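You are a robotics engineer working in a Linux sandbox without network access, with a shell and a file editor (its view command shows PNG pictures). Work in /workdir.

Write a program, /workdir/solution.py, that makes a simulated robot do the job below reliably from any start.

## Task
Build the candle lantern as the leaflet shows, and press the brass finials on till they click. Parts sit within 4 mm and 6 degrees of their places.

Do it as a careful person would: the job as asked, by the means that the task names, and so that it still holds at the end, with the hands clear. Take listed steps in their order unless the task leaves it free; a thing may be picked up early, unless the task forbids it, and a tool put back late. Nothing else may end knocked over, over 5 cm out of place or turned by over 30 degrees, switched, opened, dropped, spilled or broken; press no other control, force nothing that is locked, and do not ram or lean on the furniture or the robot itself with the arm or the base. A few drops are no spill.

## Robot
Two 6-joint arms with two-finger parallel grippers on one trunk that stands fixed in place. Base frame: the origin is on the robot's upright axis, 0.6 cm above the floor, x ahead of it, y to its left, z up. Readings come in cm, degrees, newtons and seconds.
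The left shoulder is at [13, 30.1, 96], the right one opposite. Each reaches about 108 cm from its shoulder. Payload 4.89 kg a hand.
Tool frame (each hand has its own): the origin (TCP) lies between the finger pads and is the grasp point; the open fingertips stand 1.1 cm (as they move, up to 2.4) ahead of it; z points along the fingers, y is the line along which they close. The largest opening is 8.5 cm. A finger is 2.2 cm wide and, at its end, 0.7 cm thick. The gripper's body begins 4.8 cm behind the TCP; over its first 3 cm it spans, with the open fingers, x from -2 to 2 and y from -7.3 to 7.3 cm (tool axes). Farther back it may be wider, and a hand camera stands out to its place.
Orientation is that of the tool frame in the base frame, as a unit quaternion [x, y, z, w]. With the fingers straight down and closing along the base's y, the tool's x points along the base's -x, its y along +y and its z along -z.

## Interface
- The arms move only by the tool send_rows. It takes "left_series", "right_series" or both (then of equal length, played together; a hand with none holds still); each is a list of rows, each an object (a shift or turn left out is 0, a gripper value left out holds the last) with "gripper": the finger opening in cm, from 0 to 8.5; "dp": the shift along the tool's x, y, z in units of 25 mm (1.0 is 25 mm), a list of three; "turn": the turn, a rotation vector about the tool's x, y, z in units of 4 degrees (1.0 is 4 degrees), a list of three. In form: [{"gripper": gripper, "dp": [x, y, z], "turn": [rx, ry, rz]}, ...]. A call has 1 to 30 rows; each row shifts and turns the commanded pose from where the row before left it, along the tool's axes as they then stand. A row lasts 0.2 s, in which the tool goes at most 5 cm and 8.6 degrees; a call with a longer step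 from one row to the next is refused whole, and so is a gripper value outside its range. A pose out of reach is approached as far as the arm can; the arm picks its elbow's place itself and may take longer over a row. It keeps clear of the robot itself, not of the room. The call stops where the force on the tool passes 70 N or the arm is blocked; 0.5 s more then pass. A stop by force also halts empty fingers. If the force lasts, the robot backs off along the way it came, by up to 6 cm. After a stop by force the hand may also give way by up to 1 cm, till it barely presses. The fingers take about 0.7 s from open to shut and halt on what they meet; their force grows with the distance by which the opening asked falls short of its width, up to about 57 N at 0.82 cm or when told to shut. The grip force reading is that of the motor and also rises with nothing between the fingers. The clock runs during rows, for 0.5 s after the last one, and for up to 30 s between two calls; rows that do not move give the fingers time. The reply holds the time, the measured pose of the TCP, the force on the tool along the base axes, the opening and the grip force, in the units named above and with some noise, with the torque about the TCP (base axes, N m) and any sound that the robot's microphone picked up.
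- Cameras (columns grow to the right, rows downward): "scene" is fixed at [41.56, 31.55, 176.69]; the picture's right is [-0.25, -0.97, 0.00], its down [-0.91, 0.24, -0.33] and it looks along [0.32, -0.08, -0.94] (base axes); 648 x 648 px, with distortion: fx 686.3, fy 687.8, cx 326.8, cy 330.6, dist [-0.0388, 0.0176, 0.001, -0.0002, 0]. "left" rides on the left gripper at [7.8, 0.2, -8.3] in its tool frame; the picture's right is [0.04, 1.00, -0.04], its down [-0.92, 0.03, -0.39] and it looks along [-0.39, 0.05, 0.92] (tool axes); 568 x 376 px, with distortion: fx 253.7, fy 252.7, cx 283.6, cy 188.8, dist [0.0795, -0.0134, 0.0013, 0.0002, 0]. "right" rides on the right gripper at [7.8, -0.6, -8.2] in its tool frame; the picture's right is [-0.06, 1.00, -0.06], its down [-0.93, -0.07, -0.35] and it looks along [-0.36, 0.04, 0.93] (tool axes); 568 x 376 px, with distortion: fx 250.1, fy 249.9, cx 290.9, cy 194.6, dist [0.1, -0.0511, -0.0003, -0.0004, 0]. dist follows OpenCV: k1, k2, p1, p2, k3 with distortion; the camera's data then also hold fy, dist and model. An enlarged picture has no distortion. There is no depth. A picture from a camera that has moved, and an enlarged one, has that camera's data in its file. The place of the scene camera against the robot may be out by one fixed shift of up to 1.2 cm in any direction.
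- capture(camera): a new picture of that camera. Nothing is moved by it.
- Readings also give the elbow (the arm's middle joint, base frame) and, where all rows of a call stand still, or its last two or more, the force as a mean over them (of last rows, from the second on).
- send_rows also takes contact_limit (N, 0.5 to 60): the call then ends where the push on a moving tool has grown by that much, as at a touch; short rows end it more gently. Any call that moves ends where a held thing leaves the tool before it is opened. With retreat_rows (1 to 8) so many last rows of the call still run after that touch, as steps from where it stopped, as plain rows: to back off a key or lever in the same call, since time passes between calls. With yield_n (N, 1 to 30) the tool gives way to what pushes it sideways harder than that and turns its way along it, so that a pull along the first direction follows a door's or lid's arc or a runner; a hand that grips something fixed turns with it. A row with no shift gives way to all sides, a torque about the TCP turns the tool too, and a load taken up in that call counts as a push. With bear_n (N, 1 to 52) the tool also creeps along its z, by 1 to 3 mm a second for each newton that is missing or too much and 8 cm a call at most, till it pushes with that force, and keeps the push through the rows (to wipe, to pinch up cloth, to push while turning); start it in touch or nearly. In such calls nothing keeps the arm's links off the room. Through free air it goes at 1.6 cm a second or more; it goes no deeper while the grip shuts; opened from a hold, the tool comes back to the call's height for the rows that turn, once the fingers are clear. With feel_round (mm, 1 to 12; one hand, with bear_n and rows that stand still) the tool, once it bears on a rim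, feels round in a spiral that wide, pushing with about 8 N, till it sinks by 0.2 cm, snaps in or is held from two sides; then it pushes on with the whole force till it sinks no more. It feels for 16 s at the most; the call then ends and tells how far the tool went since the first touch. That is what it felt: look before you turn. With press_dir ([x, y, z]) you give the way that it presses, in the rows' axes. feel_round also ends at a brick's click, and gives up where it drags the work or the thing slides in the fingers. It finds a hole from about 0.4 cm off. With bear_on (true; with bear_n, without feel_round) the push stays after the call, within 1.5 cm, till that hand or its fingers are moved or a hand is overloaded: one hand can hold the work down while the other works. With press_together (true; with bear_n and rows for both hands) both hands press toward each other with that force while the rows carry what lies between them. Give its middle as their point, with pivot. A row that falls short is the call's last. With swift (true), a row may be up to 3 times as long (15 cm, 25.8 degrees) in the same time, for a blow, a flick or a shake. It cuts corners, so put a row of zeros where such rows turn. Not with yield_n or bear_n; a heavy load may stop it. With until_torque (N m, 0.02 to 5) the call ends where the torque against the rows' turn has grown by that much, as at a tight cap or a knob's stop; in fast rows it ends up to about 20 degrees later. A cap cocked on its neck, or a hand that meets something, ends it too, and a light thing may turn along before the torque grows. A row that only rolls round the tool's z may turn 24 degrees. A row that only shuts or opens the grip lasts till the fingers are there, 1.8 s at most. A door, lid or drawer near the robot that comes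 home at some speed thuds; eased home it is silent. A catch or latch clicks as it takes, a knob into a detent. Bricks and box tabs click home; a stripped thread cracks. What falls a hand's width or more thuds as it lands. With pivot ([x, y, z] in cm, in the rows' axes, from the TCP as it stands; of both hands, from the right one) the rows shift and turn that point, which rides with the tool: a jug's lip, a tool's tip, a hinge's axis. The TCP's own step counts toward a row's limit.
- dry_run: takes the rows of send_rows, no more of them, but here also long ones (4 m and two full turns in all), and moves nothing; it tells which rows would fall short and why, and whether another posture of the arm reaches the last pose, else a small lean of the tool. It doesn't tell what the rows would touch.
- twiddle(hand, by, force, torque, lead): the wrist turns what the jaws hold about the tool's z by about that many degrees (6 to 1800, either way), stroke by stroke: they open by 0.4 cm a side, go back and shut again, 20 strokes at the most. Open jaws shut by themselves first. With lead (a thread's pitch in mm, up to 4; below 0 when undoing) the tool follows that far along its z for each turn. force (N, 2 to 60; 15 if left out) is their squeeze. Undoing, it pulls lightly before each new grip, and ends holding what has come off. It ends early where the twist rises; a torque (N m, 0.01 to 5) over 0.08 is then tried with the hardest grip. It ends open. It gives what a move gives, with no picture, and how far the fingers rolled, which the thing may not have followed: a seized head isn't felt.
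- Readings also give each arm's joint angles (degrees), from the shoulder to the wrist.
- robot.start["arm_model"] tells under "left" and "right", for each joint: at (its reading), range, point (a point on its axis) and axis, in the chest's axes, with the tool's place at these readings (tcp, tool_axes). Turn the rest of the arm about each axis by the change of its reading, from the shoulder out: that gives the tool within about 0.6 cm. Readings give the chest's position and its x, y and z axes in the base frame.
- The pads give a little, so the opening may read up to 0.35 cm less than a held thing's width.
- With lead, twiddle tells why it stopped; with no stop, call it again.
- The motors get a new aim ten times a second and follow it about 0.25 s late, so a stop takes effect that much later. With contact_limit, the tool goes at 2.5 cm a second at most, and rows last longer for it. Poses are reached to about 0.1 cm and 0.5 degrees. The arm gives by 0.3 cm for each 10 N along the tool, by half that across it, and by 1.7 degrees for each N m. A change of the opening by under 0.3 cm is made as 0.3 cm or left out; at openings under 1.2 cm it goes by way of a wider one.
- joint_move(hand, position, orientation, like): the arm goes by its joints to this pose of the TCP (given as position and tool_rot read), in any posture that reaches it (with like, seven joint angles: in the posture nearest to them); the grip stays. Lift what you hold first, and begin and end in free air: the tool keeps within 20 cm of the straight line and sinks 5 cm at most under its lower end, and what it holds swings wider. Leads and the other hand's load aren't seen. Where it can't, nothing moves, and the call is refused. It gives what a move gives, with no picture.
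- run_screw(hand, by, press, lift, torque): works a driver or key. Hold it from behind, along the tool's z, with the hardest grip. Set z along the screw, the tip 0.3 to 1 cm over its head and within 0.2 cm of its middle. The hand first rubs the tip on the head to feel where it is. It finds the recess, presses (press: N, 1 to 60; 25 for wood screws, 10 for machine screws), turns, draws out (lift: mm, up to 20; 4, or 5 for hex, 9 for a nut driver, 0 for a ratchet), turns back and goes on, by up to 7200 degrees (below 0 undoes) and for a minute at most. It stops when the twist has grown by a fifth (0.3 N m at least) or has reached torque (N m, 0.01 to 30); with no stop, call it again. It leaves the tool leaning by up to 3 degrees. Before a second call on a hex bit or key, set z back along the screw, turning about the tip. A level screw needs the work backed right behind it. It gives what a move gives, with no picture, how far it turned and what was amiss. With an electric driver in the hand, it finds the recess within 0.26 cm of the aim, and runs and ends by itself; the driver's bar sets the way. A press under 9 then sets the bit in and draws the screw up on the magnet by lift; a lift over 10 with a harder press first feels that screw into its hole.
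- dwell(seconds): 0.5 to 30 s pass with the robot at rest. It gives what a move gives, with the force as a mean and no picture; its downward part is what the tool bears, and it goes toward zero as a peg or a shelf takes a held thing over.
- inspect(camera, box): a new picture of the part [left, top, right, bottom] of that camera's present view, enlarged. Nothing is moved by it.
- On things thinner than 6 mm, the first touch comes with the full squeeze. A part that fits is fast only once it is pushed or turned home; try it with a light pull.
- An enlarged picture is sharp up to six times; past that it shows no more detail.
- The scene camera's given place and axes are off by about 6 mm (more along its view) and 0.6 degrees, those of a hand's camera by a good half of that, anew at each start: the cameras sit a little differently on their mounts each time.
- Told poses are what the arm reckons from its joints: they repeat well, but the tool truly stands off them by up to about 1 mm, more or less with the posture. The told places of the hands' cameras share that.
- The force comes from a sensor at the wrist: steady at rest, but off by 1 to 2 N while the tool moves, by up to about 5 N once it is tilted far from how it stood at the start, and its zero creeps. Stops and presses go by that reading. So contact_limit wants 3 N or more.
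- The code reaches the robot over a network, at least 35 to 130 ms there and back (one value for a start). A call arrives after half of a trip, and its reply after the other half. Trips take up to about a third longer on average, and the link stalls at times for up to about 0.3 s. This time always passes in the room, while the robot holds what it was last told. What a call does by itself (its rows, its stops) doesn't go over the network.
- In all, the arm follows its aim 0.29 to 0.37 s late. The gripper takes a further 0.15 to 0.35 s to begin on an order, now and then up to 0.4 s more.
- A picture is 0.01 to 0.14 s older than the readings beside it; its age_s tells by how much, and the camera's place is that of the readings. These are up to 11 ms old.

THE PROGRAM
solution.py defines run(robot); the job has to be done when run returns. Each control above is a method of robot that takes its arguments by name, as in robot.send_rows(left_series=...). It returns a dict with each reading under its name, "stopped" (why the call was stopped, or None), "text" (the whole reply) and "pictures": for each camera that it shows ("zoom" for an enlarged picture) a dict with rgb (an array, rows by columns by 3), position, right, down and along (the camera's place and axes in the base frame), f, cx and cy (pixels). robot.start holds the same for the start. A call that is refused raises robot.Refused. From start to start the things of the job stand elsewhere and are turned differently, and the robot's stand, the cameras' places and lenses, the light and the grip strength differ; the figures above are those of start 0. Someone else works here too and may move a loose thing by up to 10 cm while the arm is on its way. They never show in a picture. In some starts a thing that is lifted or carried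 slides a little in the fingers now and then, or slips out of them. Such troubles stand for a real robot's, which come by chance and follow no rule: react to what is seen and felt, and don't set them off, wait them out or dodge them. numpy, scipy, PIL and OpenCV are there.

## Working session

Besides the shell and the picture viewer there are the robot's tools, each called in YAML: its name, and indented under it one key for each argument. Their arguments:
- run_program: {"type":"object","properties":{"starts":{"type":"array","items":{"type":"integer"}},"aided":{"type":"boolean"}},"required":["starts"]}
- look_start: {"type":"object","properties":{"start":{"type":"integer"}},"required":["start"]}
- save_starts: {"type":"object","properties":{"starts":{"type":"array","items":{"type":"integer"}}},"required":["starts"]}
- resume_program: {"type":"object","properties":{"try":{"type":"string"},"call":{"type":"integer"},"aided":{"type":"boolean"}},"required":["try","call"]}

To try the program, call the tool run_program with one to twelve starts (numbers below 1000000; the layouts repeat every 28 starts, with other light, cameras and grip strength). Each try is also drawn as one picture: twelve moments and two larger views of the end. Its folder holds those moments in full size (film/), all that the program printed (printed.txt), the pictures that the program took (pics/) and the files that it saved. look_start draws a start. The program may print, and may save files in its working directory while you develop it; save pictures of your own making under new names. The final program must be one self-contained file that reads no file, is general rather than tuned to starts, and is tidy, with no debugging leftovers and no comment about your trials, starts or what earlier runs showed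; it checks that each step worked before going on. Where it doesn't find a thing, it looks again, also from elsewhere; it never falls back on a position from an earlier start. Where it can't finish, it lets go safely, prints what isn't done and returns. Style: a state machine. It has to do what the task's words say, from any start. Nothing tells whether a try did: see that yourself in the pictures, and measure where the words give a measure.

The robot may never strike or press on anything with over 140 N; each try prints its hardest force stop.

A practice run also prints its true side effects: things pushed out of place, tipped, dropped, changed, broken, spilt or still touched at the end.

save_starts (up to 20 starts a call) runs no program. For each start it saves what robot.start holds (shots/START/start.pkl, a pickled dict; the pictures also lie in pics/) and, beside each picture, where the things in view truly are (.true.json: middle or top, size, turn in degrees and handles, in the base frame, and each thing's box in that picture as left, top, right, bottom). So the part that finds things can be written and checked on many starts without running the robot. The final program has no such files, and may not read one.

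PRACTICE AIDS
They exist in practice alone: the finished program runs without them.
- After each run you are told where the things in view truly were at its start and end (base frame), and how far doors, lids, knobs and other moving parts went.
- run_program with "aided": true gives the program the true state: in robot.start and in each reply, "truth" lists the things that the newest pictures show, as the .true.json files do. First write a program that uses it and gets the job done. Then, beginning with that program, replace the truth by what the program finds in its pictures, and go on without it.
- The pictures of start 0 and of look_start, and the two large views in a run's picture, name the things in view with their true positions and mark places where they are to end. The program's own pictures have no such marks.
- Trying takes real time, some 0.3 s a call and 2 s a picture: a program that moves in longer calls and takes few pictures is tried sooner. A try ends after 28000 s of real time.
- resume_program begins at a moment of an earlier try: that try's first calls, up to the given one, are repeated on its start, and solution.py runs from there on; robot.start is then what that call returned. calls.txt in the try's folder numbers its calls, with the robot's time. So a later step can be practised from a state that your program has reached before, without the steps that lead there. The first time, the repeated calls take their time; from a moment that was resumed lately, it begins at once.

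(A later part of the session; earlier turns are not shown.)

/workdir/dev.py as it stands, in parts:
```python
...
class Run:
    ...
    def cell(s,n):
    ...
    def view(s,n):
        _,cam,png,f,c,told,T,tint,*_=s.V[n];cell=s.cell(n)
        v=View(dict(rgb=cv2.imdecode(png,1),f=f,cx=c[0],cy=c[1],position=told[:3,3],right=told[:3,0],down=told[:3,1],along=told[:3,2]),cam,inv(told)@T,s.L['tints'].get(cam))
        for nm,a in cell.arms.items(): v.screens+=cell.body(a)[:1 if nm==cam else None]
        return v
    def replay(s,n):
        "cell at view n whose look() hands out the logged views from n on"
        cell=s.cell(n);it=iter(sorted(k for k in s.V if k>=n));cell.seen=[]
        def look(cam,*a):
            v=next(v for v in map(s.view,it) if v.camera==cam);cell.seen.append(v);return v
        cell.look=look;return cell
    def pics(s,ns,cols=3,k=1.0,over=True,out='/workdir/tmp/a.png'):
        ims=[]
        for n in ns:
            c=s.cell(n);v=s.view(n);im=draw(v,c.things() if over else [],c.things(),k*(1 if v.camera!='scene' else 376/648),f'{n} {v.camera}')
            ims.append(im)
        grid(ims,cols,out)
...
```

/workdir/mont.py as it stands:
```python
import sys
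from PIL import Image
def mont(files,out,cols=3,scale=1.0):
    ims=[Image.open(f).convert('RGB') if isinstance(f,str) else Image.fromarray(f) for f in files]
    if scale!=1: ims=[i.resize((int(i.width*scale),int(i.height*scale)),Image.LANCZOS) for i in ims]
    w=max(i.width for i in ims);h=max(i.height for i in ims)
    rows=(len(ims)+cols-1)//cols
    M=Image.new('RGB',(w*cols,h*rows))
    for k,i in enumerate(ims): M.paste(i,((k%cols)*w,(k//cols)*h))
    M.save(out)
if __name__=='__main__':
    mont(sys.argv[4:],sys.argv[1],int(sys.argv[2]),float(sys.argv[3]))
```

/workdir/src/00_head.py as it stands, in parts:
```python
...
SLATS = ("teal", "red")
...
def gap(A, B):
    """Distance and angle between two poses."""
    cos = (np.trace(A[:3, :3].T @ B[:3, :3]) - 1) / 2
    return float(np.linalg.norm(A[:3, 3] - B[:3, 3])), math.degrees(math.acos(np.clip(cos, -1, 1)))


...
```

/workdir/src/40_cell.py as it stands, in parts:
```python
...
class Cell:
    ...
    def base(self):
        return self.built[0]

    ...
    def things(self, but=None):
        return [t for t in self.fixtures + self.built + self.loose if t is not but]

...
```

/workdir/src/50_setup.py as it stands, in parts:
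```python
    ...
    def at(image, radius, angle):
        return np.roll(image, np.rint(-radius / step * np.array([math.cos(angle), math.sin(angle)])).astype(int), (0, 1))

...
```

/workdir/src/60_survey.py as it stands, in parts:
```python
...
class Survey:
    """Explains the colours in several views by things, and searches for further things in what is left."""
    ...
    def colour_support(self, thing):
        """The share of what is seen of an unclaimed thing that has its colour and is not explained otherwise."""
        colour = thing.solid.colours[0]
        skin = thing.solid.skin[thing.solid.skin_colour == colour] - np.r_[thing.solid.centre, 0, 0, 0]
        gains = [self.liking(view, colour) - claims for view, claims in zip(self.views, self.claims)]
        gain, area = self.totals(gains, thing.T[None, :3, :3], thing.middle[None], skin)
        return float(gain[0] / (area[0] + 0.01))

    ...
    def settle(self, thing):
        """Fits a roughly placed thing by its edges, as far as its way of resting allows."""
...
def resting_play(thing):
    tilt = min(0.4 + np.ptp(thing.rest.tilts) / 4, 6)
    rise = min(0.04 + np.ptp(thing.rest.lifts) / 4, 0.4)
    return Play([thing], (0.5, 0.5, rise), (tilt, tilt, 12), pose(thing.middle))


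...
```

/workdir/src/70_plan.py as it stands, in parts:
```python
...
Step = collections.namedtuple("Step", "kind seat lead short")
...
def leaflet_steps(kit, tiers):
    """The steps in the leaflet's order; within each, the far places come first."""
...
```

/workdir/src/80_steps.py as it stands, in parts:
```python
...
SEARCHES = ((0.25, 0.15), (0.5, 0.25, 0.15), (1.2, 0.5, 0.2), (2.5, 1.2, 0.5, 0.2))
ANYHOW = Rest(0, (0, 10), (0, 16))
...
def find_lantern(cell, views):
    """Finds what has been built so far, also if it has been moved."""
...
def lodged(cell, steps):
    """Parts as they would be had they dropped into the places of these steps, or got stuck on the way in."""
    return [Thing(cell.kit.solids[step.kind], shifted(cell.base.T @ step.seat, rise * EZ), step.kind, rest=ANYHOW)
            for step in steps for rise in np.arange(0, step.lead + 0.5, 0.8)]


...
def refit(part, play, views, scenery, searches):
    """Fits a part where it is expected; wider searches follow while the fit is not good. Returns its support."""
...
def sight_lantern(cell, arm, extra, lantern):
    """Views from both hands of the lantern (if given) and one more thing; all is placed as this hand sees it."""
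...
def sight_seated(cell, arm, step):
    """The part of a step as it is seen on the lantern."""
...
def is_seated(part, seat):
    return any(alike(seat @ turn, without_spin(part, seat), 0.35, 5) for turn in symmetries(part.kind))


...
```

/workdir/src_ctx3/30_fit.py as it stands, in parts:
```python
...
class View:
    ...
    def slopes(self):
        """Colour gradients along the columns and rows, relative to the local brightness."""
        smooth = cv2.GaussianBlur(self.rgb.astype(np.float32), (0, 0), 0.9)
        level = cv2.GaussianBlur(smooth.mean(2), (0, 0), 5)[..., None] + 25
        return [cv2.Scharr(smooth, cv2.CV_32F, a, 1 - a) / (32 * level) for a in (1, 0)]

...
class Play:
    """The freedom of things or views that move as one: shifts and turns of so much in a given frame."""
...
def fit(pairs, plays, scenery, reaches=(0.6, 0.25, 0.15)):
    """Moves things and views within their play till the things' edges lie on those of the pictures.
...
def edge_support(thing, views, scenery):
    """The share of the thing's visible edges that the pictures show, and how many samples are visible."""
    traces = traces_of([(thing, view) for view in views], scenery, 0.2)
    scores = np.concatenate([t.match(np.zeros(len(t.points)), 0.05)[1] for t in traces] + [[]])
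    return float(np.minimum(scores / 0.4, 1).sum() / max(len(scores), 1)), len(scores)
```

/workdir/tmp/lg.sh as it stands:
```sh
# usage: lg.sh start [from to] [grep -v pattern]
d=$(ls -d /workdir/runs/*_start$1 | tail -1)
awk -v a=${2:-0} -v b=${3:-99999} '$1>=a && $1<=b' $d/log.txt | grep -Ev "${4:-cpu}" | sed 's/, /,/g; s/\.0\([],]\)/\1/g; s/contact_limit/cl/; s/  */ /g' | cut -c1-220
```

View /workdir/tmp/a.png

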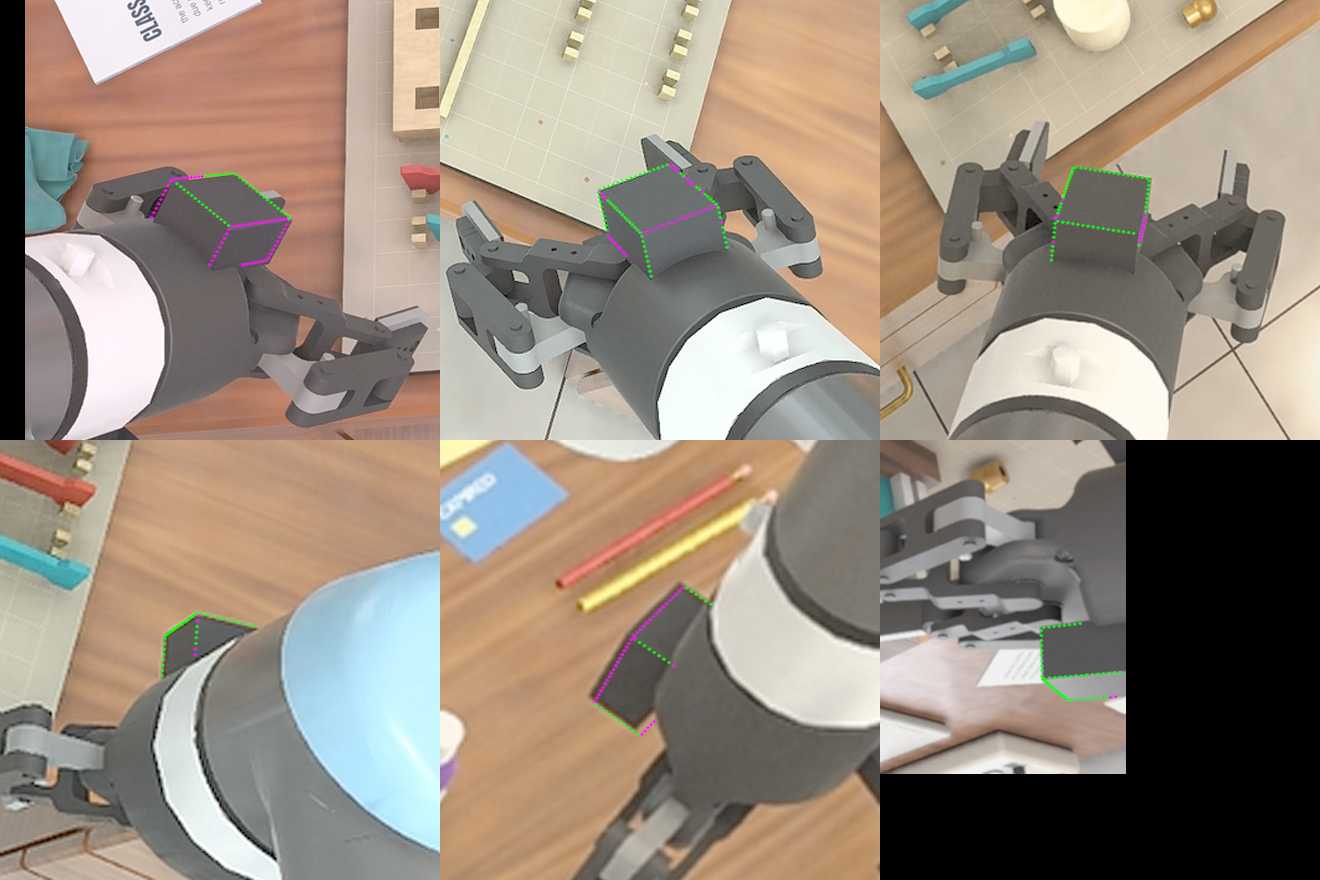

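```bash
cd /workdir && cat > tmp/stats.py <<'EOF'
import sys,glob,re,collections,numpy as np
S=collections.defaultdict(list)
for d in sorted(glob.glob(f'/workdir/runs/{sys.argv[1]}_start*')):
    s=d.split('start')[-1];st=None;best={}
    for l in open(d+'/log.txt'):
        w=l.split()
        if len(w)>3 and w[3]=='cpu': st=w[2]
        if len(w)>3 and w[2]=='refit':
            L=[eval(x) for x in re.findall(r'\[[^\]]*\]',l)];sup=sum(a*b for a,b in L[:-1])/(sum(b for a,b in L[:-1])+6)
            k=(st,w[3] if w[3] not in('red','teal') else 'slat',w[0])
            if sup>best.get(k,(-1,))[0]+.04: best[k]=(sup,L[-1])
        if len(w)>3 and w[2]=='lantern' and float(w[3])>0: S[st,'lantern'].append((min(float(w[3]),float(w[4])),f'{s}:{w[0]}',[0]*6))
    for (a,b,n),(v,o) in best.items(): S[a,b].append((v,f'{s}:{n}',o))
for k in sorted(S):
    v=sorted(S[k]);o=np.abs([x[2] for x in v if x[0]>.5])
    print(*k,len(v),'med %.2f'%v[len(v)//2][0],' '.join('%.2f@%s'%x[:2] for x in v[:4]),'max',o.max(0).round(2).tolist() if o.any() else '')
EOF
python3 tmp/stats.py 013; for s in 0 5 10 16; do echo "-- $s"; bash tmp/lg.sh $s | grep -E "presser|heard" | sed 's/{.cl.: 24}//' | cut -c1-100; bash tmp/lg.sh $s | grep -c "'cl': 15" ; done
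```

```text
CARRY candle 4 med 0.90 0.88@5:109 0.89@0:123 0.90@16:114 0.90@10:144 max [0.07, 0.08, 0.05, 0.2, 0.35, 0.0]
CARRY finial 20 med 0.91 0.85@0:383 0.87@10:411 0.88@0:285 0.89@0:316 max [0.15, 0.14, 0.17, 2.0, 8.37, 0.0]
CARRY lantern 78 med 0.87 0.00@0:370 0.53@16:222 0.68@16:320 0.82@16:207 max 
CARRY post 20 med 0.90 0.84@3:61 0.85@16:84 0.86@3:45 0.87@0:58 max [0.1, 0.06, 0.09, 0.71, 0.91, 1.21]
CARRY slat 33 med 0.87 0.80@0:172 0.81@0:204 0.82@0:139 0.82@10:192 max [0.26, 0.1, 0.42, 1.21, 0.97, 0.69]
CARRY top 4 med 0.89 0.85@0:269 0.87@16:267 0.89@10:286 0.91@5:294 max [0.07, 0.06, 0.09, 0.13, 0.33, 0.32]
CHECK candle 4 med 0.81 0.78@0:129 0.80@16:120 0.81@10:150 0.86@5:115 max [0.12, 0.08, 0.09, 0.33, 1.75, 0.0]
CHECK finial 16 med 0.89 0.73@0:389 0.82@0:291 0.84@16:355 0.86@16:407 max [0.06, 0.06, 0.21, 0.69, 0.7, 0.0]
CHECK lantern 76 med 0.88 0.76@0:275 0.80@10:292 0.80@16:326 0.81@5:300 max 
CHECK post 20 med 0.90 0.84@0:65 0.84@3:52 0.86@3:68 0.86@10:104 max [0.05, 0.03, 0.08, 0.21, 0.28, 0.91]
CHECK slat 32 med 0.87 0.64@16:136 0.77@16:167 0.78@16:198 0.79@10:166 max [0.09, 0.08, 0.1, 1.99, 1.15, 0.78]
CHECK top 4 med 0.86 0.83@0:275 0.83@16:273 0.86@5:300 0.88@10:292 max [0.04, 0.05, 0.02, 0.12, 0.18, 0.55]
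PICK base 2 med 0.98 0.94@16:37 0.98@10:66 max [0.06, 0.1, 0.12, 0.13, 0.05, 0.11]
PICK candle 11 med 0.93 0.30@0:97 0.83@0:116 0.84@5:102 0.87@10:137 max [0.14, 0.12, 0.25, 0.78, 0.56, 0.0]
PICK finial 39 med 0.92 0.29@16:370 0.43@10:313 0.56@10:295 0.56@10:301 max [0.39, 0.13, 0.59, 4.39, 6.02, 0.0]
PICK post 20 med 0.92 0.88@16:46 0.89@10:91 0.90@3:38 0.90@10:122 max [0.14, 0.15, 0.09, 0.52, 0.54, 1.13]
PICK slat 35 med 0.94 0.87@0:132 0.91@10:263 0.92@5:227 0.92@10:233 max [0.17, 0.2, 0.04, 1.01, 0.22, 0.65]
PICK top 4 med 0.91 0.86@0:262 0.89@10:279 0.91@16:260 0.92@5:287 max [0.12, 0.1, 0.15, 0.14, 0.27, 0.11]
PRESS lantern 16 med 0.88 0.77@16:297 0.80@0:294 0.82@0:326 0.85@10:348 max 
SLIDE base 2 med 0.98 0.96@16:44 0.98@10:73 max [0.04, 0.02, 0.05, 0.36, 0.22, 0.61]
-- 0
291 553 presser left 0.0 [5,58,34,92,90,-9]
301 571 > left 4 {'cl': 24.0} [89.71,21.24,93.21] w 0.0 F [-2.2,0.7,20.9] {'heard': 'snap'}
322 612 presser left 5.0 [11,59,33,97,89,-9]
332 632 > left 4 {'cl': 24.0} [89.35,11.4,93.27] w 0.0 F [-1.5,0.5,14.2] {'heard': 'snap'}
350 662 presser left 0.0 [12,45,58,103,90,-10]
358 675 > left 4 {'cl': 24.0} [79.38,12.03,93.24] w 0.0 F [-0.8,0.8,10.9] {'heard': 'snap'}
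389 730 presser left 0.0 [5,41,65,106,90,-10]
397 744 > left 4 {'cl': 24.0} [79.99,21.82,93.25] w 0.0 F [-0.6,0.2,10.8] {'heard': 'snap'}
3
-- 5
316 544 presser left 10.0 [16,62,29,100,88,-9]
327 559 > left 4 {'cl': 24.0} [89.65,4.21,93.64] w 0.0 F [-1.7,0.3,25.5] {'heard': 'snap'}
345 591 presser right 10.0 [15,58,37,104,88,-9]
358 613 > right 4 {'cl': 24.0} [88.4,-5.23,93.58] w 0.0 F [-2.4,-1.8,35] {'heard': 'snap'}
376 643 presser left 0.0 [24,57,36,92,90,-9]
388 661 > left 4 {'cl': 24.0} [78.28,-4.16,93.52] w 0.0 F [-1.7,1.7,33.2] {'heard': 'snap'}
417 710 presser left 0.0 [17,49,49,99,90,-9]
428 726 > left 4 {'cl': 24.0} [79.71,5.6,93.54] w 0.0 F [-0.4,0.5,30] {'heard': 'snap'}
3
-- 10
345 606 presser left 0.0 [9,59,29,89,90,-9]
368 640 presser left 10.0 [15,58,34,103,88,-9]
377 654 > left 4 {'cl': 24.0} [88.89,5.83,94.31] w 0.0 F [-0.6,-0.8,11.1] {'heard': 'snap'}
394 681 presser left 0.0 [17,48,51,99,90,-9]
434 752 presser left 0.0 [10,42,62,104,90,-10]
4
-- 16
293 506 presser left 20.0 [14,61,33,114,87,-8]
308 532 > left 4 {'cl': 24.0} [93.53,4.63,94.26] w 0.0 F [-3.4,2.9,39.8] {'heard': 'snap'}
326 560 presser right 10.0 [16,59,34,103,88,-9]
338 583 > right 4 {'cl': 24.0} [87.85,-3.52,94.12] w 0.0 F [-2,-0.7,27] {'heard': 'snap'}
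355 613 presser left 0.0 [19,52,44,96,90,-9]
367 631 > left 4 {'cl': 24.0} [79.47,2.13,94.06] w 0.0 F [-0.3,1.2,34.6] {'heard': 'snap'}
407 709 presser left 0.0 [13,55,37,93,90,-9]
418 726 > left 4 {'cl': 24.0} [85.22,10.39,94.07] w 0.0 F [-0.2,1.1,26.9] {'heard': 'snap'}
2
```

```bash
cd /workdir && bash tmp/lg.sh 10 292 313 | grep -E "move|refit|PICK"; echo; bash tmp/lg.sh 10 345 352 | cut -c1-130; grep -h "TOUCH" runs/013_start10/log.txt | tail -1; echo; bash tmp/lg.sh 0 360 384 | grep -E "move|refit|put"; bash tmp/lg.sh 16 222 222; bash tmp/lg.sh 16 320 320; bash tmp/lg.sh 16 136 136; bash tmp/lg.sh 16 300 309 | grep press; for s in 0 5 10 16; do bash tmp/lg.sh $s | grep -E "refit (teal|red|post|finial)" | awk '{print $1,$4,$5,$NF}' | awk -F'[][,]' '($4>0.25||$4<-0.25||$2>.25||$2<-.25)' | sed "s/^/$s: /"; done
```

```text
292 500 refit top 0.25 [0.88,300] [0.89,300] [0,-0.02,-0,0.04,-0.13,0.55]
292 500 move left finial finial [55.5,1.8] [30.16,1.8] [-11,49,118,222,81,-6] [-0,54,47,100,60,89] [1.31,0,2.78,-0,-150,-0]
295 510 refit finial 0.25 [0.64,40] [0.1,-0.04,0.38,0.28,0.74,0]
295 510 refit finial 0.5 [0.58,40] [0.08,-0.03,0.11,1.12,0.47,0]
295 510 refit finial 1.2 [0.61,40] [-0.19,0.01,0.02,-0.63,0.02,0]
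295 510 move left finial finial [65.78,1.8] [20.16,1.8] [-11,56,118,239,81,-4] [2,55,43,98,70,92] [1.05,0,2.98,-0,-160,-0]
297 514 refit finial 0.25 [0.67,60] [-0.02,-0.07,0.36,-1.91,1.74,-0]
297 514 refit finial 0.5 [0.64,58] [-0.38,0.01,0.25,0.53,2.67,0]
297 514 refit finial 1.2 [0.73,60] [-0.18,-0.04,0.39,-0.78,3.76,-0]
297 514 move left finial finial [64.98,1.8] [20.16,1.8] [-9,56,118,238,86,-2] [2,55,43,98,70,92] [1.05,0,2.98,-0,-160,-0]
299 518 refit finial 0.25 [0.74,58] [0.17,0.03,-0.38,-0.26,-2.94,0]
299 518 refit finial 0.5 [0.78,60] [-0.48,0.01,-0.08,-0.01,6.94,-0]
299 518 refit finial 1.2 [0.78,56] [-0.11,0.16,0.71,3.38,-5.26,0]
299 518 move left finial finial [65,1.8] [20.16,1.8] [-6,56,117,237,95,2] [2,55,43,98,70,92] [1.05,0,2.98,-0,-160,-0]
301 521 refit finial 0.25 [0.62,59] [0.09,0.02,-0.38,-0.18,-1.99,0]
301 521 refit finial 0.5 [0.56,56] [-0.47,0.01,0.66,1.63,1.11,0]
301 521 refit finial 1.2 [0.56,60] [-0.59,-0.03,0.6,-0.52,5.3,-0]
301 521 move left finial finial [54.81,1.8] [30.16,1.8] [-7,49,118,221,92,1] [-0,54,47,100,60,89] [1.31,0,2.78,-0,-150,-0]
303 525 refit finial 0.25 [0.64,40] [0.06,0.05,-0.44,-0.19,-5.12,0]
303 525 refit finial 0.5 [0.75,40] [0.38,-0.06,0.46,0.68,1.2,0]
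303 525 refit finial 1.2 [0.64,40] [-0.08,-0.04,0.46,-0.35,-2.62,0]
303 525 move left finial finial [65.5,1.8] [20.16,1.8] [-6,56,117,238,94,2] [2,55,43,98,70,92] [1.05,0,2.98,-0,-160,-0]
305 529 refit finial 0.25 [0.6,57] [-0.01,0.03,-0.1,1.18,0.14,-0]
305 529 refit finial 0.5 [0.67,60] [0.01,-0.02,0.28,-0.41,-6.02,-0]
305 529 refit finial 1.2 [0.7,60] [-1.43,0.02,-0.38,-0.52,9.23,-0]
305 529 move left finial finial [65.06,1.8] [20.16,1.8] [-9,56,118,239,86,-2] [2,55,43,98,70,92] [1.05,0,2.98,-0,-160,-0]
307 533 refit finial 0.25 [0.62,58] [0.06,0.05,-0.37,0.6,-3.26,0]
307 533 refit finial 0.5 [0.68,58] [-0.39,0.05,-0.32,1.26,3.97,0]
307 533 refit finial 1.2 [0.67,60] [-0.33,0,-0.49,-1.34,0.78,0]
307 533 move left finial finial [56.32,1.8] [30.16,1.8] [-8,50,118,224,91,1] [-0,54,47,100,60,89] [1.31,0,2.78,-0,-150,-0]
309 537 refit finial 0.25 [0.71,40] [0.04,-0,0.09,0.08,-0.76,0]
309 537 refit finial 0.5 [0.79,40] [0.21,0.03,-0.18,-0.66,3.11,-0]
309 537 refit finial 1.2 [0.67,40] [-0.49,-0.01,0.22,-0.27,-1.54,0]
309 537 move left finial finial [55.69,1.8] [30.16,1.8] [-6,49,117,222,95,3] [-0,54,47,100,60,89] [1.31,0,2.78,-0,-150,-0]
311 541 refit finial 0.25 [0.63,40] [0.02,-0.02,0.07,0.79,1.15,0]
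311 541 refit finial 0.5 [0.76,40] [0.31,-0.02,0.59,-0.57,1.32,-0]
311 541 refit finial 1.2 [0.63,40] [-0.16,-0.01,0.08,-0.35,-0.5,-0]
311 541 move left finial finial [25.13,1.8] [60.13,1.8] [-6,36,109,170,93,6] [-5,50,80,165,38,132] [1.55,0,2.3,-0,-120,-0]
313 545 refit finial 0.25 [0.37,65] [0.12,-0,-0.08,-0.29,-3.76,-0]
313 545 refit finial 0.5 [0.46,73] [-0.03,-0,-0.16,-0.9,12.99,0]
313 545 refit finial 1.2 [0.47,70] [-0.17,0.02,-0.16,-0.24,17.36,0]

345 606 lantern 0.89 0.9 pads [0.97,163] [0.81,138] [0.01,-0.01,-0,-0.02] [-0,0.01,0.03,-0.01]
345 606 refit finial 0.25 [0.99,68] [0.99,48] [0.02,-0.03,0.18,0.6,-0.17,-0]
345 606 presser left 0.0 [9,59,29,89,90,-9]
346 610 > left 12 [88.77,15.6,96.68] w 0.0 F [0,-0.4,1.3] 
348 610 lantern 0.85 0.88 pads [0.21,42] [0.89,69] [0,0,-0.02,-0.01] [0,-0.03,0.02,-0.05]
349 612 > left 2 [88.68,15.74,95.18] w 0.0 F [0.4,-0.9,1.6] 
350 613 > left 2 [88.69,15.72,95.19] w 0.0 F [0.5,-1.3,1.6] 
351 615 > left 8 {'cl': 6.0} [88.71,15.72,94.23] w 0.0 F [-0.1,-1.6,2.7] {'stopped': "stopped in row 6 (left hand): TOUCH; the com
351 615 press [-0.58,-0.34,1.1] [-0.04,0.08,0.04]
352 616 > left 3 [88.69,15.61,96.68] w 0.0 F [-0.1,-0.8,0.3] 
352 616 move left finial finial [47.39,1.8] [39.86,1.8] [-8,63,46,73,56,38] [26,68,24,96,130,84] [-1.53,0,2.53,0,140,0]
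440 762    > left 8 {'contact_limit': 6.0} [79.07, 15.83, 94.22] w 0.0 F [0.0, -0.6, 3.0] {'stopped': "stopped in row 7 (left hand): TOUCH; the commanded pose now lies on the row's line, as far along 

361 684 refit finial 0.25 [0.55,128] [0.23,0.03,0.01,1.47,-10.62,-0]
361 684 refit finial 0.5 [1,124] [0.17,0.03,0.4,2.33,-0.38,-0]
361 684 move left finial None [19.69,1.1] [20,1.8] [-0,41,98,158,87,-8] [-0,33,115,168,90,-0] [-1.68,0,0.82,0,70,0]
363 692 refit finial 0.25 [0.99,123] [0,0,-0.01,0.25,0.01,0]
370 702 refit finial 0.25 [1,117] [0.95,80] [0.04,-0.03,-0,0.55,-0.41,-0]
372 705 put [0.01,-0.03,0.02] [0.04,0.14]
374 708 move left finial finial [20,1.8] [70,1.8] [-0,43,81,104,90,-0] [6,47,108,225,93,1] [-1.68,0,2.04,0,110,0]
376 713 refit finial 0.25 [1,70] [0.01,0.1,0.06,-0.07,-0.07,-0]
383 724 refit finial 0.25 [0.92,123] [0.71,28] [0.02,-0.04,-0.02,-0.49,-0.01,0]
222 387 lantern 0.74 0.53 pads [0.65,101] [0.96,95] [-0.02,-0.07,-0.2,0]
222 387 refit red 0.25 [0.93,131] [0.96,171] [0.01,0.05,-0.13,0.03,0.31,-0.36]
320 555 lantern 0.91 0.68 pads [0.61,118] [0,0] [-0.08,-0.06,-0.01,0] [0.09,0.06,-0.05,-0.06]
320 555 refit finial 0.25 [0.98,70] [0,0] [-0.03,0.06,-0.01,0.57,0.89,0]
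136 230 lantern 0.91 0.86 pads [0.93,89] [0.91,143] [-0.25,-0.09,0.07,-0] [0.02,-0,0.01,0.01]
136 230 refit teal 0.25 [0,0] [0.89,15] [-0.01,-0,0.1,-0.41,1.15,0.78]
136 230 refit teal 0.5 [0,0] [0.92,13] [-0.01,-0,0.1,-0.49,1.11,0.77]
136 230 refit teal 1.2 [0,0] [0.92,13] [-0.02,0,0.1,-0.43,1.16,0.82]
136 230 move left teal teal [8.91,1.8] [9.07,1.1] [-2,46,74,124,98,65] [20,58,49,115,88,-15] [-0.24,0,2.93,0,171,0]
300 521 press [-0.3,0.29,1.31] [0.01,-0.03,0.2]
301 522 press [-0.55,0.66,6.13] [0.06,-0.08,0.19]
302 524 press [-0.79,0.81,10.45] [0.04,-0.06,0.18]
303 525 press [-1.09,0.99,15.78] [0.08,-0.04,0.19]
304 526 press [-1.53,1.1,20.85] [0.1,-0.06,0.19]
305 528 press [-1.96,1.27,25.43] [0.12,-0.08,0.18]
306 529 press [-2.27,1.57,31.33] [0.13,-0.09,0.17]
307 531 press [-2.8,1.98,35.67] [0.14,-0.1,0.17]
308 532 press [-3.43,1.89,39.35] [0.12,-0.08,0.05]
0: 139 teal 0.25 [-0.05,0,-0.42,0.06,-0.97,0.04]
0: 305 finial 0.5 [0.38,0.05,-0.15,2.63,-0.28,0]
0: 335 finial 0.5 [0.35,0.01,0.28,1.46,-1.04,0]
0: 361 finial 0.5 [0.17,0.03,0.4,2.33,-0.38,-0]
10: 270 red 0.25 [-0.26,0.01,0.09,-0.19,0.84,0.02]
10: 295 finial 0.25 [0.1,-0.04,0.38,0.28,0.74,0]
10: 297 finial 0.25 [-0.02,-0.07,0.36,-1.91,1.74,-0]
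10: 297 finial 0.5 [-0.38,0.01,0.25,0.53,2.67,0]
10: 297 finial 1.2 [-0.18,-0.04,0.39,-0.78,3.76,-0]
10: 299 finial 0.25 [0.17,0.03,-0.38,-0.26,-2.94,0]
10: 299 finial 0.5 [-0.48,0.01,-0.08,-0.01,6.94,-0]
10: 299 finial 1.2 [-0.11,0.16,0.71,3.38,-5.26,0]
10: 301 finial 0.25 [0.09,0.02,-0.38,-0.18,-1.99,0]
10: 301 finial 0.5 [-0.47,0.01,0.66,1.63,1.11,0]
10: 301 finial 1.2 [-0.59,-0.03,0.6,-0.52,5.3,-0]
10: 303 finial 0.25 [0.06,0.05,-0.44,-0.19,-5.12,0]
10: 303 finial 0.5 [0.38,-0.06,0.46,0.68,1.2,0]
10: 303 finial 1.2 [-0.08,-0.04,0.46,-0.35,-2.62,0]
10: 305 finial 0.5 [0.01,-0.02,0.28,-0.41,-6.02,-0]
10: 305 finial 1.2 [-1.43,0.02,-0.38,-0.52,9.23,-0]
10: 307 finial 0.25 [0.06,0.05,-0.37,0.6,-3.26,0]
10: 307 finial 0.5 [-0.39,0.05,-0.32,1.26,3.97,0]
10: 307 finial 1.2 [-0.33,0,-0.49,-1.34,0.78,0]
10: 309 finial 1.2 [-0.49,-0.01,0.22,-0.27,-1.54,0]
10: 311 finial 0.5 [0.31,-0.02,0.59,-0.57,1.32,-0]
16: 276 finial 0.25 [0.11,0.08,0.27,4.39,0.89,0]
16: 370 finial 0.5 [0.34,0.04,0.16,1.96,-5.15,-0]
16: 370 finial 1.2 [0.3,0.03,0.17,1.32,3.14,0]
```

```bash
cd /workdir && cat > tmp/x.py <<'EOF'
from dev import *
r=Run(10);r.pics([295,299,309,331],cols=4,k=.8)
for s in (0,3,5,10,16):
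    r=Run(s);o={}
    for n in list(r.V)[::5]:
        v=r.view(n);g=np.sqrt((v.slopes[0]**2).sum(2));o.setdefault(v.camera,[]).append(np.percentile(g,(25,50)))
    print(s,{k:(np.percentile(x,(10,90),axis=0).T*1000).round(1).tolist() for k,x in o.items()})
EOF
./py tmp/x.py
```

```text
0 {'scene': [[2.6, 3.0], [5.3, 7.8]], 'left': [[3.0, 4.0], [7.0, 11.5]], 'right': [[2.2, 3.2], [5.3, 9.4]]}
3 {'scene': [[4.3, 5.6], [11.0, 14.1]], 'left': [[3.7, 5.6], [8.3, 15.5]], 'right': [[4.9, 5.8], [11.5, 13.3]]}
5 {'scene': [[2.2, 3.1], [4.2, 7.2]], 'left': [[3.2, 5.3], [6.8, 14.4]], 'right': [[4.2, 6.1], [9.7, 14.1]]}
10 {'scene': [[2.8, 3.9], [7.2, 10.1]], 'left': [[4.3, 6.4], [8.0, 13.4]], 'right': [[3.9, 5.0], [8.1, 11.7]]}
16 {'scene': [[3.3, 4.8], [8.8, 12.1]], 'left': [[4.5, 6.1], [8.8, 14.2]], 'right': [[3.5, 4.2], [9.0, 11.5]]}
```

View /workdir/tmp/a.png

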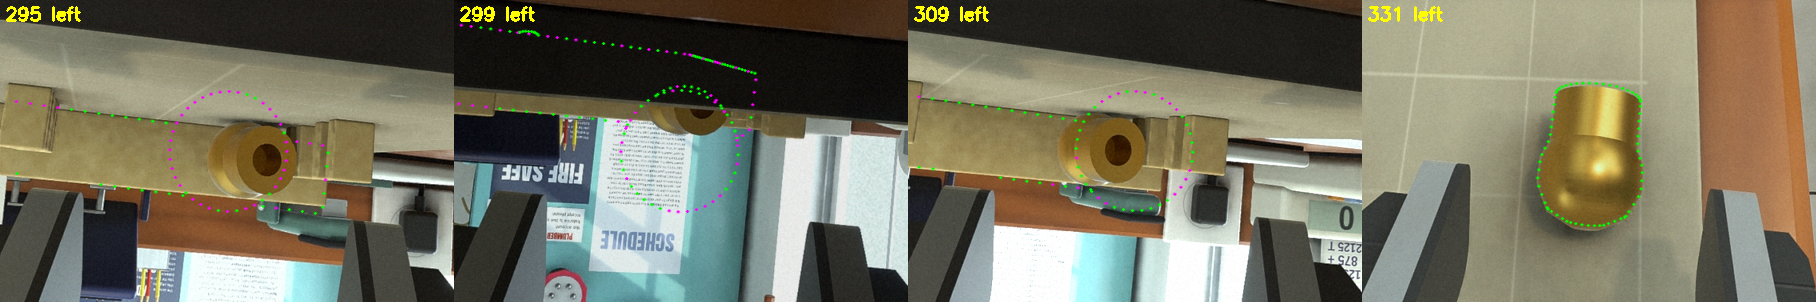

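```bash
cd /workdir && cat >> dev.py <<'EOF'
def events(r,state):
    "(call no of last view, kind) of the refits in a state"
    out={};st=None
    for l in open(r.dir+'/log.txt'):
        w=l.split()
        if len(w)>3 and w[3]=='cpu': st=w[2]
        if len(w)>3 and w[2]=='refit' and st==state: out[int(w[0])]=w[3]
    return out.items()
EOF
cat > tmp/x.py <<'EOF'
from dev import *
S=collections.defaultdict(list)
for s in map(int,sys.argv[1:]):
    r=Run(s)
    for n,k in events(r,'PICK'):
        c=r.cell(n);v=r.view(n)
        p=min([t for t in c.things() if t.kind==k],key=lambda t:np.linalg.norm(t.middle-c.arms[v.camera].at[:3,3]))
        e=refit(p,lambda:resting_play(p),[v],c.things(),SEARCHES[:3]);t0=time.time()
        S['pick',k].append((round(Survey(c,[v],c.things(p)).colour_support(p),2),round(e,2),s,n));S['t',''].append((round(time.time()-t0,2),))
    for n,k in events(r,'CHECK'):
        c=r.replay(n-1);m=min(x for x in r.V if x>n) if n<max(r.V) else None
        c2=r.cell(m);p=c2.built[-1];a=c.arms[r.V[n-1][1]]
        p=sight_seated(c,a,Step(k,inv(c2.base.T)@p.T,0,0))
        S['seat',k].append((round(Survey(c,c.seen,c.things(p)).colour_support(p),2),s,n))
    for n,k in events(r,'CARRY'):
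        c=r.replay(n-1);ms=[x for x in r.V if x>n and len(r.V[x][9][1])>len(c.built)]
        if not ms: continue
        c2=r.cell(min(ms));p=c2.built[-1];a=c.arms[r.V[n-1][1]]
        if p.kind!=k or min(ms)>n+12: continue
        p.rest=ANYHOW;vs=sight_lantern(c,a,p,c.built);p.T=c.base.T@inv(c2.base.T)@p.T
        e=refit(p,lambda: Play([p], (0.12, 0.12, 0.6), 2),vs,c.things(),SEARCHES[:3])
        S['empty',k].append((-round(Survey(c,vs,c.things(p)).colour_support(p),2),round(e,2),s,n))
for k in sorted(S): v=sorted(S[k]);print(*k,len(v),v[len(v)//2][0],str(v[:14 if k==('pick','finial') else 3]).replace(', ',','),max(x[1] for x in v) if k[0]=='empty' else '')
EOF
(./py tmp/x.py 0 5 3 > tmp/o1.txt & ./py tmp/x.py 10 16 > tmp/o2.txt; wait); cat tmp/o1.txt tmp/o2.txt
```

```text
empty candle 2 0.17 [(0.05,0.5,5,109),(0.17,0.52,0,123)] 0.52
empty finial 8 0.86 [(0.77,0.38,0,383),(0.77,0.38,5,411),(0.8,0.26,0,316)] 0.49
empty post 12 0.15 [(-0.46,0.51,5,94),(-0.31,0.49,3,92),(-0.3,0.5,0,89)] 0.54
empty red 8 0.45 [(0.32,0.4,5,186),(0.4,0.45,5,218),(0.43,0.43,0,253)] 0.55
empty teal 8 0.51 [(0.41,0.58,0,139),(0.47,0.42,5,279),(0.48,0.33,0,156)] 0.58
empty top 2 0.11 [(0.04,0.36,5,294),(0.11,0.33,0,269)] 0.36
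pick candle 9 0.23 [(-0.15,0.3,0,97),(0.14,0.94,3,191),(0.19,0.94,3,212)] 
pick finial 13 0.6 [(0.48,0.92,0,277),(0.53,0.95,0,363),(0.54,0.94,0,308),(0.56,0.95,0,361),(0.56,0.95,5,391),(0.6,0.92,0,335),(0.6,0.94,0,337),(0.64,0.91,0,305),(0.68,0.92,0,376),(0.75,0.95,5,362),(0.77,0.92,5,331),(0.77,0.93,5,404),(0.79,0.92,5,303)] 
pick post 12 0.64 [(0.47,0.94,0,51),(0.51,0.92,0,36),(0.53,0.92,0,67)] 
pick red 10 0.76 [(0.69,0.92,0,246),(0.73,0.94,0,214),(0.75,0.95,0,230)] 
pick teal 8 0.8 [(0.74,0.87,0,132),(0.77,0.95,5,257),(0.78,0.92,0,181)] 
pick top 2 0.86 [(0.75,0.92,5,287),(0.86,0.86,0,262)] 
seat candle 2 0.05 [(-0.07,0,129),(0.05,5,115)] 
seat finial 8 -0.16 [(-0.49,0,389),(-0.3,5,316),(-0.23,0,322)] 
seat post 12 0.49 [(-0.31,3,68),(-0.28,5,70),(-0.21,0,65)] 
seat red 8 0.69 [(0.17,0,210),(0.41,0,243),(0.49,5,176)] 
seat teal 8 0.74 [(0.19,5,240),(0.5,5,255),(0.53,0,145)] 
seat top 2 0.59 [(0.29,0,275),(0.59,5,300)] 
t  54 0.05 [(0.03,),(0.03,),(0.03,)] 
empty candle 2 0.15 [(-0.17,0.53,10,144),(0.15,0.58,16,114)] 0.58
empty finial 8 0.81 [(0.44,0.42,10,428),(0.47,0.54,16,320),(0.75,0.43,10,362)] 0.54
empty post 8 -0.05 [(-0.44,0.54,16,99),(-0.31,0.51,16,84),(-0.26,0.46,10,82)] 0.54
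empty red 8 0.58 [(0.33,0.55,10,270),(0.38,0.41,16,207),(0.53,0.39,16,252)] 0.55
empty teal 8 0.48 [(-0.35,0.36,16,161),(-0.03,0.54,16,130),(0.09,0.48,10,192)] 0.54
empty top 2 0.16 [(0.12,0.37,16,267),(0.16,0.39,10,286)] 0.39
pick base 2 0.7 [(0.61,0.94,16,37),(0.7,0.98,10,66)] 
pick candle 2 0.8 [(0.58,0.88,16,107),(0.8,0.86,10,137)] 
pick finial 26 0.7 [(-0.76,0.42,10,313),(-0.74,0.3,16,370),(-0.23,0.66,10,297),(-0.22,0.61,10,305),(-0.21,0.55,10,295),(-0.19,0.56,10,301),(-0.18,0.62,10,307),(-0.16,0.71,10,299),(-0.05,0.65,10,303),(0.02,0.66,10,311),(0.03,0.69,10,309),(0.67,0.9,10,37),(0.67,0.92,16,276),(0.7,0.95,16,342)] 
pick post 8 0.74 [(0.71,0.88,16,46),(0.71,0.93,16,62),(0.73,0.92,10,75)] 
pick red 9 0.77 [(0.7,0.95,16,229),(0.72,0.93,16,245),(0.72,0.95,16,215)] 
pick teal 8 0.81 [(0.79,0.93,16,154),(0.79,0.94,10,153),(0.79,0.94,16,139)] 
pick top 2 0.83 [(0.81,0.91,16,260),(0.83,0.89,10,279)] 
seat candle 2 0.34 [(-0.05,16,120),(0.34,10,150)] 
seat finial 8 0.15 [(-0.39,16,407),(-0.3,10,394),(-0.12,16,293)] 
seat post 8 0.74 [(0.33,16,59),(0.36,10,104),(0.55,10,120)] 
seat red 8 0.71 [(-0.03,16,198),(0.11,10,230),(0.42,16,242)] 
seat teal 8 0.79 [(0.17,16,136),(0.61,16,167),(0.69,16,183)] 
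seat top 2 0.51 [(0.31,10,292),(0.51,16,273)] 
t  57 0.05 [(0.03,),(0.03,),(0.03,)] 
```

```bash
cd /workdir && cat >> dev.py <<'EOF'
def surveys(r):
    "(cell, views) of each survey of a run"
    a=None
    for l in open(r.dir+'/log.txt'):
        w=l.split()
        if len(w)>3 and w[2]=='SURVEY': a=int(w[0])
        if len(w)>3 and w[2]=='stock':
            b=int(w[0]);yield b,r.cell(b),[r.view(n) for n in r.V if a<n<=b]
EOF
cat > tmp/x.py <<'EOF'
from dev import *
for s in map(int,sys.argv[1:]):
    r=Run(s);n,c,vs=list(surveys(r))[-1];find_lantern(c,vs);o=[]
    for p in c.built[1:]:
        sv=Survey(c,vs,c.things(p));q=p.at(p.T);q.rest=ANYHOW;sv.settle(q);e=edge_support(q,vs,sv.known)
        o.append('%s %.2f/%d/%.2f%s'%(p.kind[:2],*e,sv.colour_support(q),'' if is_seated(q,p.T) else '!'))
    print(s,' '.join(o));o=[]
    steps=[st for st in leaflet_steps(c.kit,('red','teal') if s==5 else SLATS) if not any(gap(c.base.T@st.seat,b.T)[0]<.3 for b in c.built[1:])]
    sv=Survey(c,vs,c.things())
    for q in lodged(c,[st for st in steps if st.kind==steps[0].kind])[:26]:
        e0=edge_support(q,vs,sv.known)[0];fit([(q,v) for v in vs],[resting_play(q)],sv.known,(.6,.4,.2));o.append('%.2f>%.2f/%d'%(e0,*edge_support(q,vs,sv.known)))
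    print('  empty',q.kind,' '.join(o))
EOF
(./py tmp/x.py 0 5 10 > tmp/o1.txt & ./py tmp/x.py 3 16 > tmp/o2.txt; wait); cat tmp/o1.txt tmp/o2.txt
```

```text
0 po 0.83/1036/0.43 po 0.88/1780/0.30 po 0.89/1505/0.50 po 0.90/1000/0.15
  empty candle 0.33>0.38/545 0.40>0.47/594
5 po 0.80/1156/0.15 po 0.81/951/0.43 po 0.89/1245/0.59 po 0.85/1353/0.71 ca 0.92/482/0.22
  empty red 0.50>0.58/424 0.42>0.61/554 0.41>0.59/534 0.43>0.60/538 0.55>0.64/557 0.45>0.58/510 0.45>0.51/629 0.32>0.47/612 0.32>0.50/692 0.28>0.35/649 0.23>0.36/662 0.21>0.32/693 0.29>0.49/430 0.29>0.36/475 0.34>0.41/468 0.30>0.35/404 0.31>0.47/547 0.30>0.44/435 0.32>0.45/480 0.38>0.45/546 0.33>0.45/562 0.26>0.40/571 0.29>0.38/659 0.30>0.39/621 0.40>0.43/371 0.42>0.40/408
10 po 0.86/487/0.50 po 0.72/161/-0.29! po 0.88/394/0.80 po 0.86/663/0.68 ca 0.86/467/0.23 te 0.86/265/0.33! te 0.77/100/-0.14! te 0.87/333/0.66 te 1.00/237/0.87! re 0.86/116/0.57! re 0.97/63/0.38! re 0.96/124/0.66! re 0.99/96/0.40 to 0.79/1536/0.69
  empty finial 0.24>0.55/227 0.27>0.40/336 0.24>0.43/262 0.28>0.34/276 0.23>0.45/263 0.27>0.46/265 0.21>0.41/336 0.26>0.44/316
3 po 0.81/1335/0.44 po 0.82/1366/0.19 po 0.88/1668/0.58 po 0.88/1638/0.50
  empty candle 0.39>0.43/549 0.40>0.51/674
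16 po 0.76/300/-0.10! po 0.86/128/0.11 po 0.95/525/0.52 po 0.85/988/0.68 ca 0.88/530/0.11! te 0.84/248/0.12 te 0.92/114/0.25! te 0.87/290/0.72! te 0.93/414/0.79! re 1.00/63/0.47 re 0.86/53/0.22 re 0.98/55/0.42 re 0.96/239/0.38 to 0.80/1895/0.68 fi 0.91/192/0.11 fi 0.85/246/0.10 fi 0.84/191/0.28
  empty finial 0.26>0.35/391 0.29>0.36/412
```

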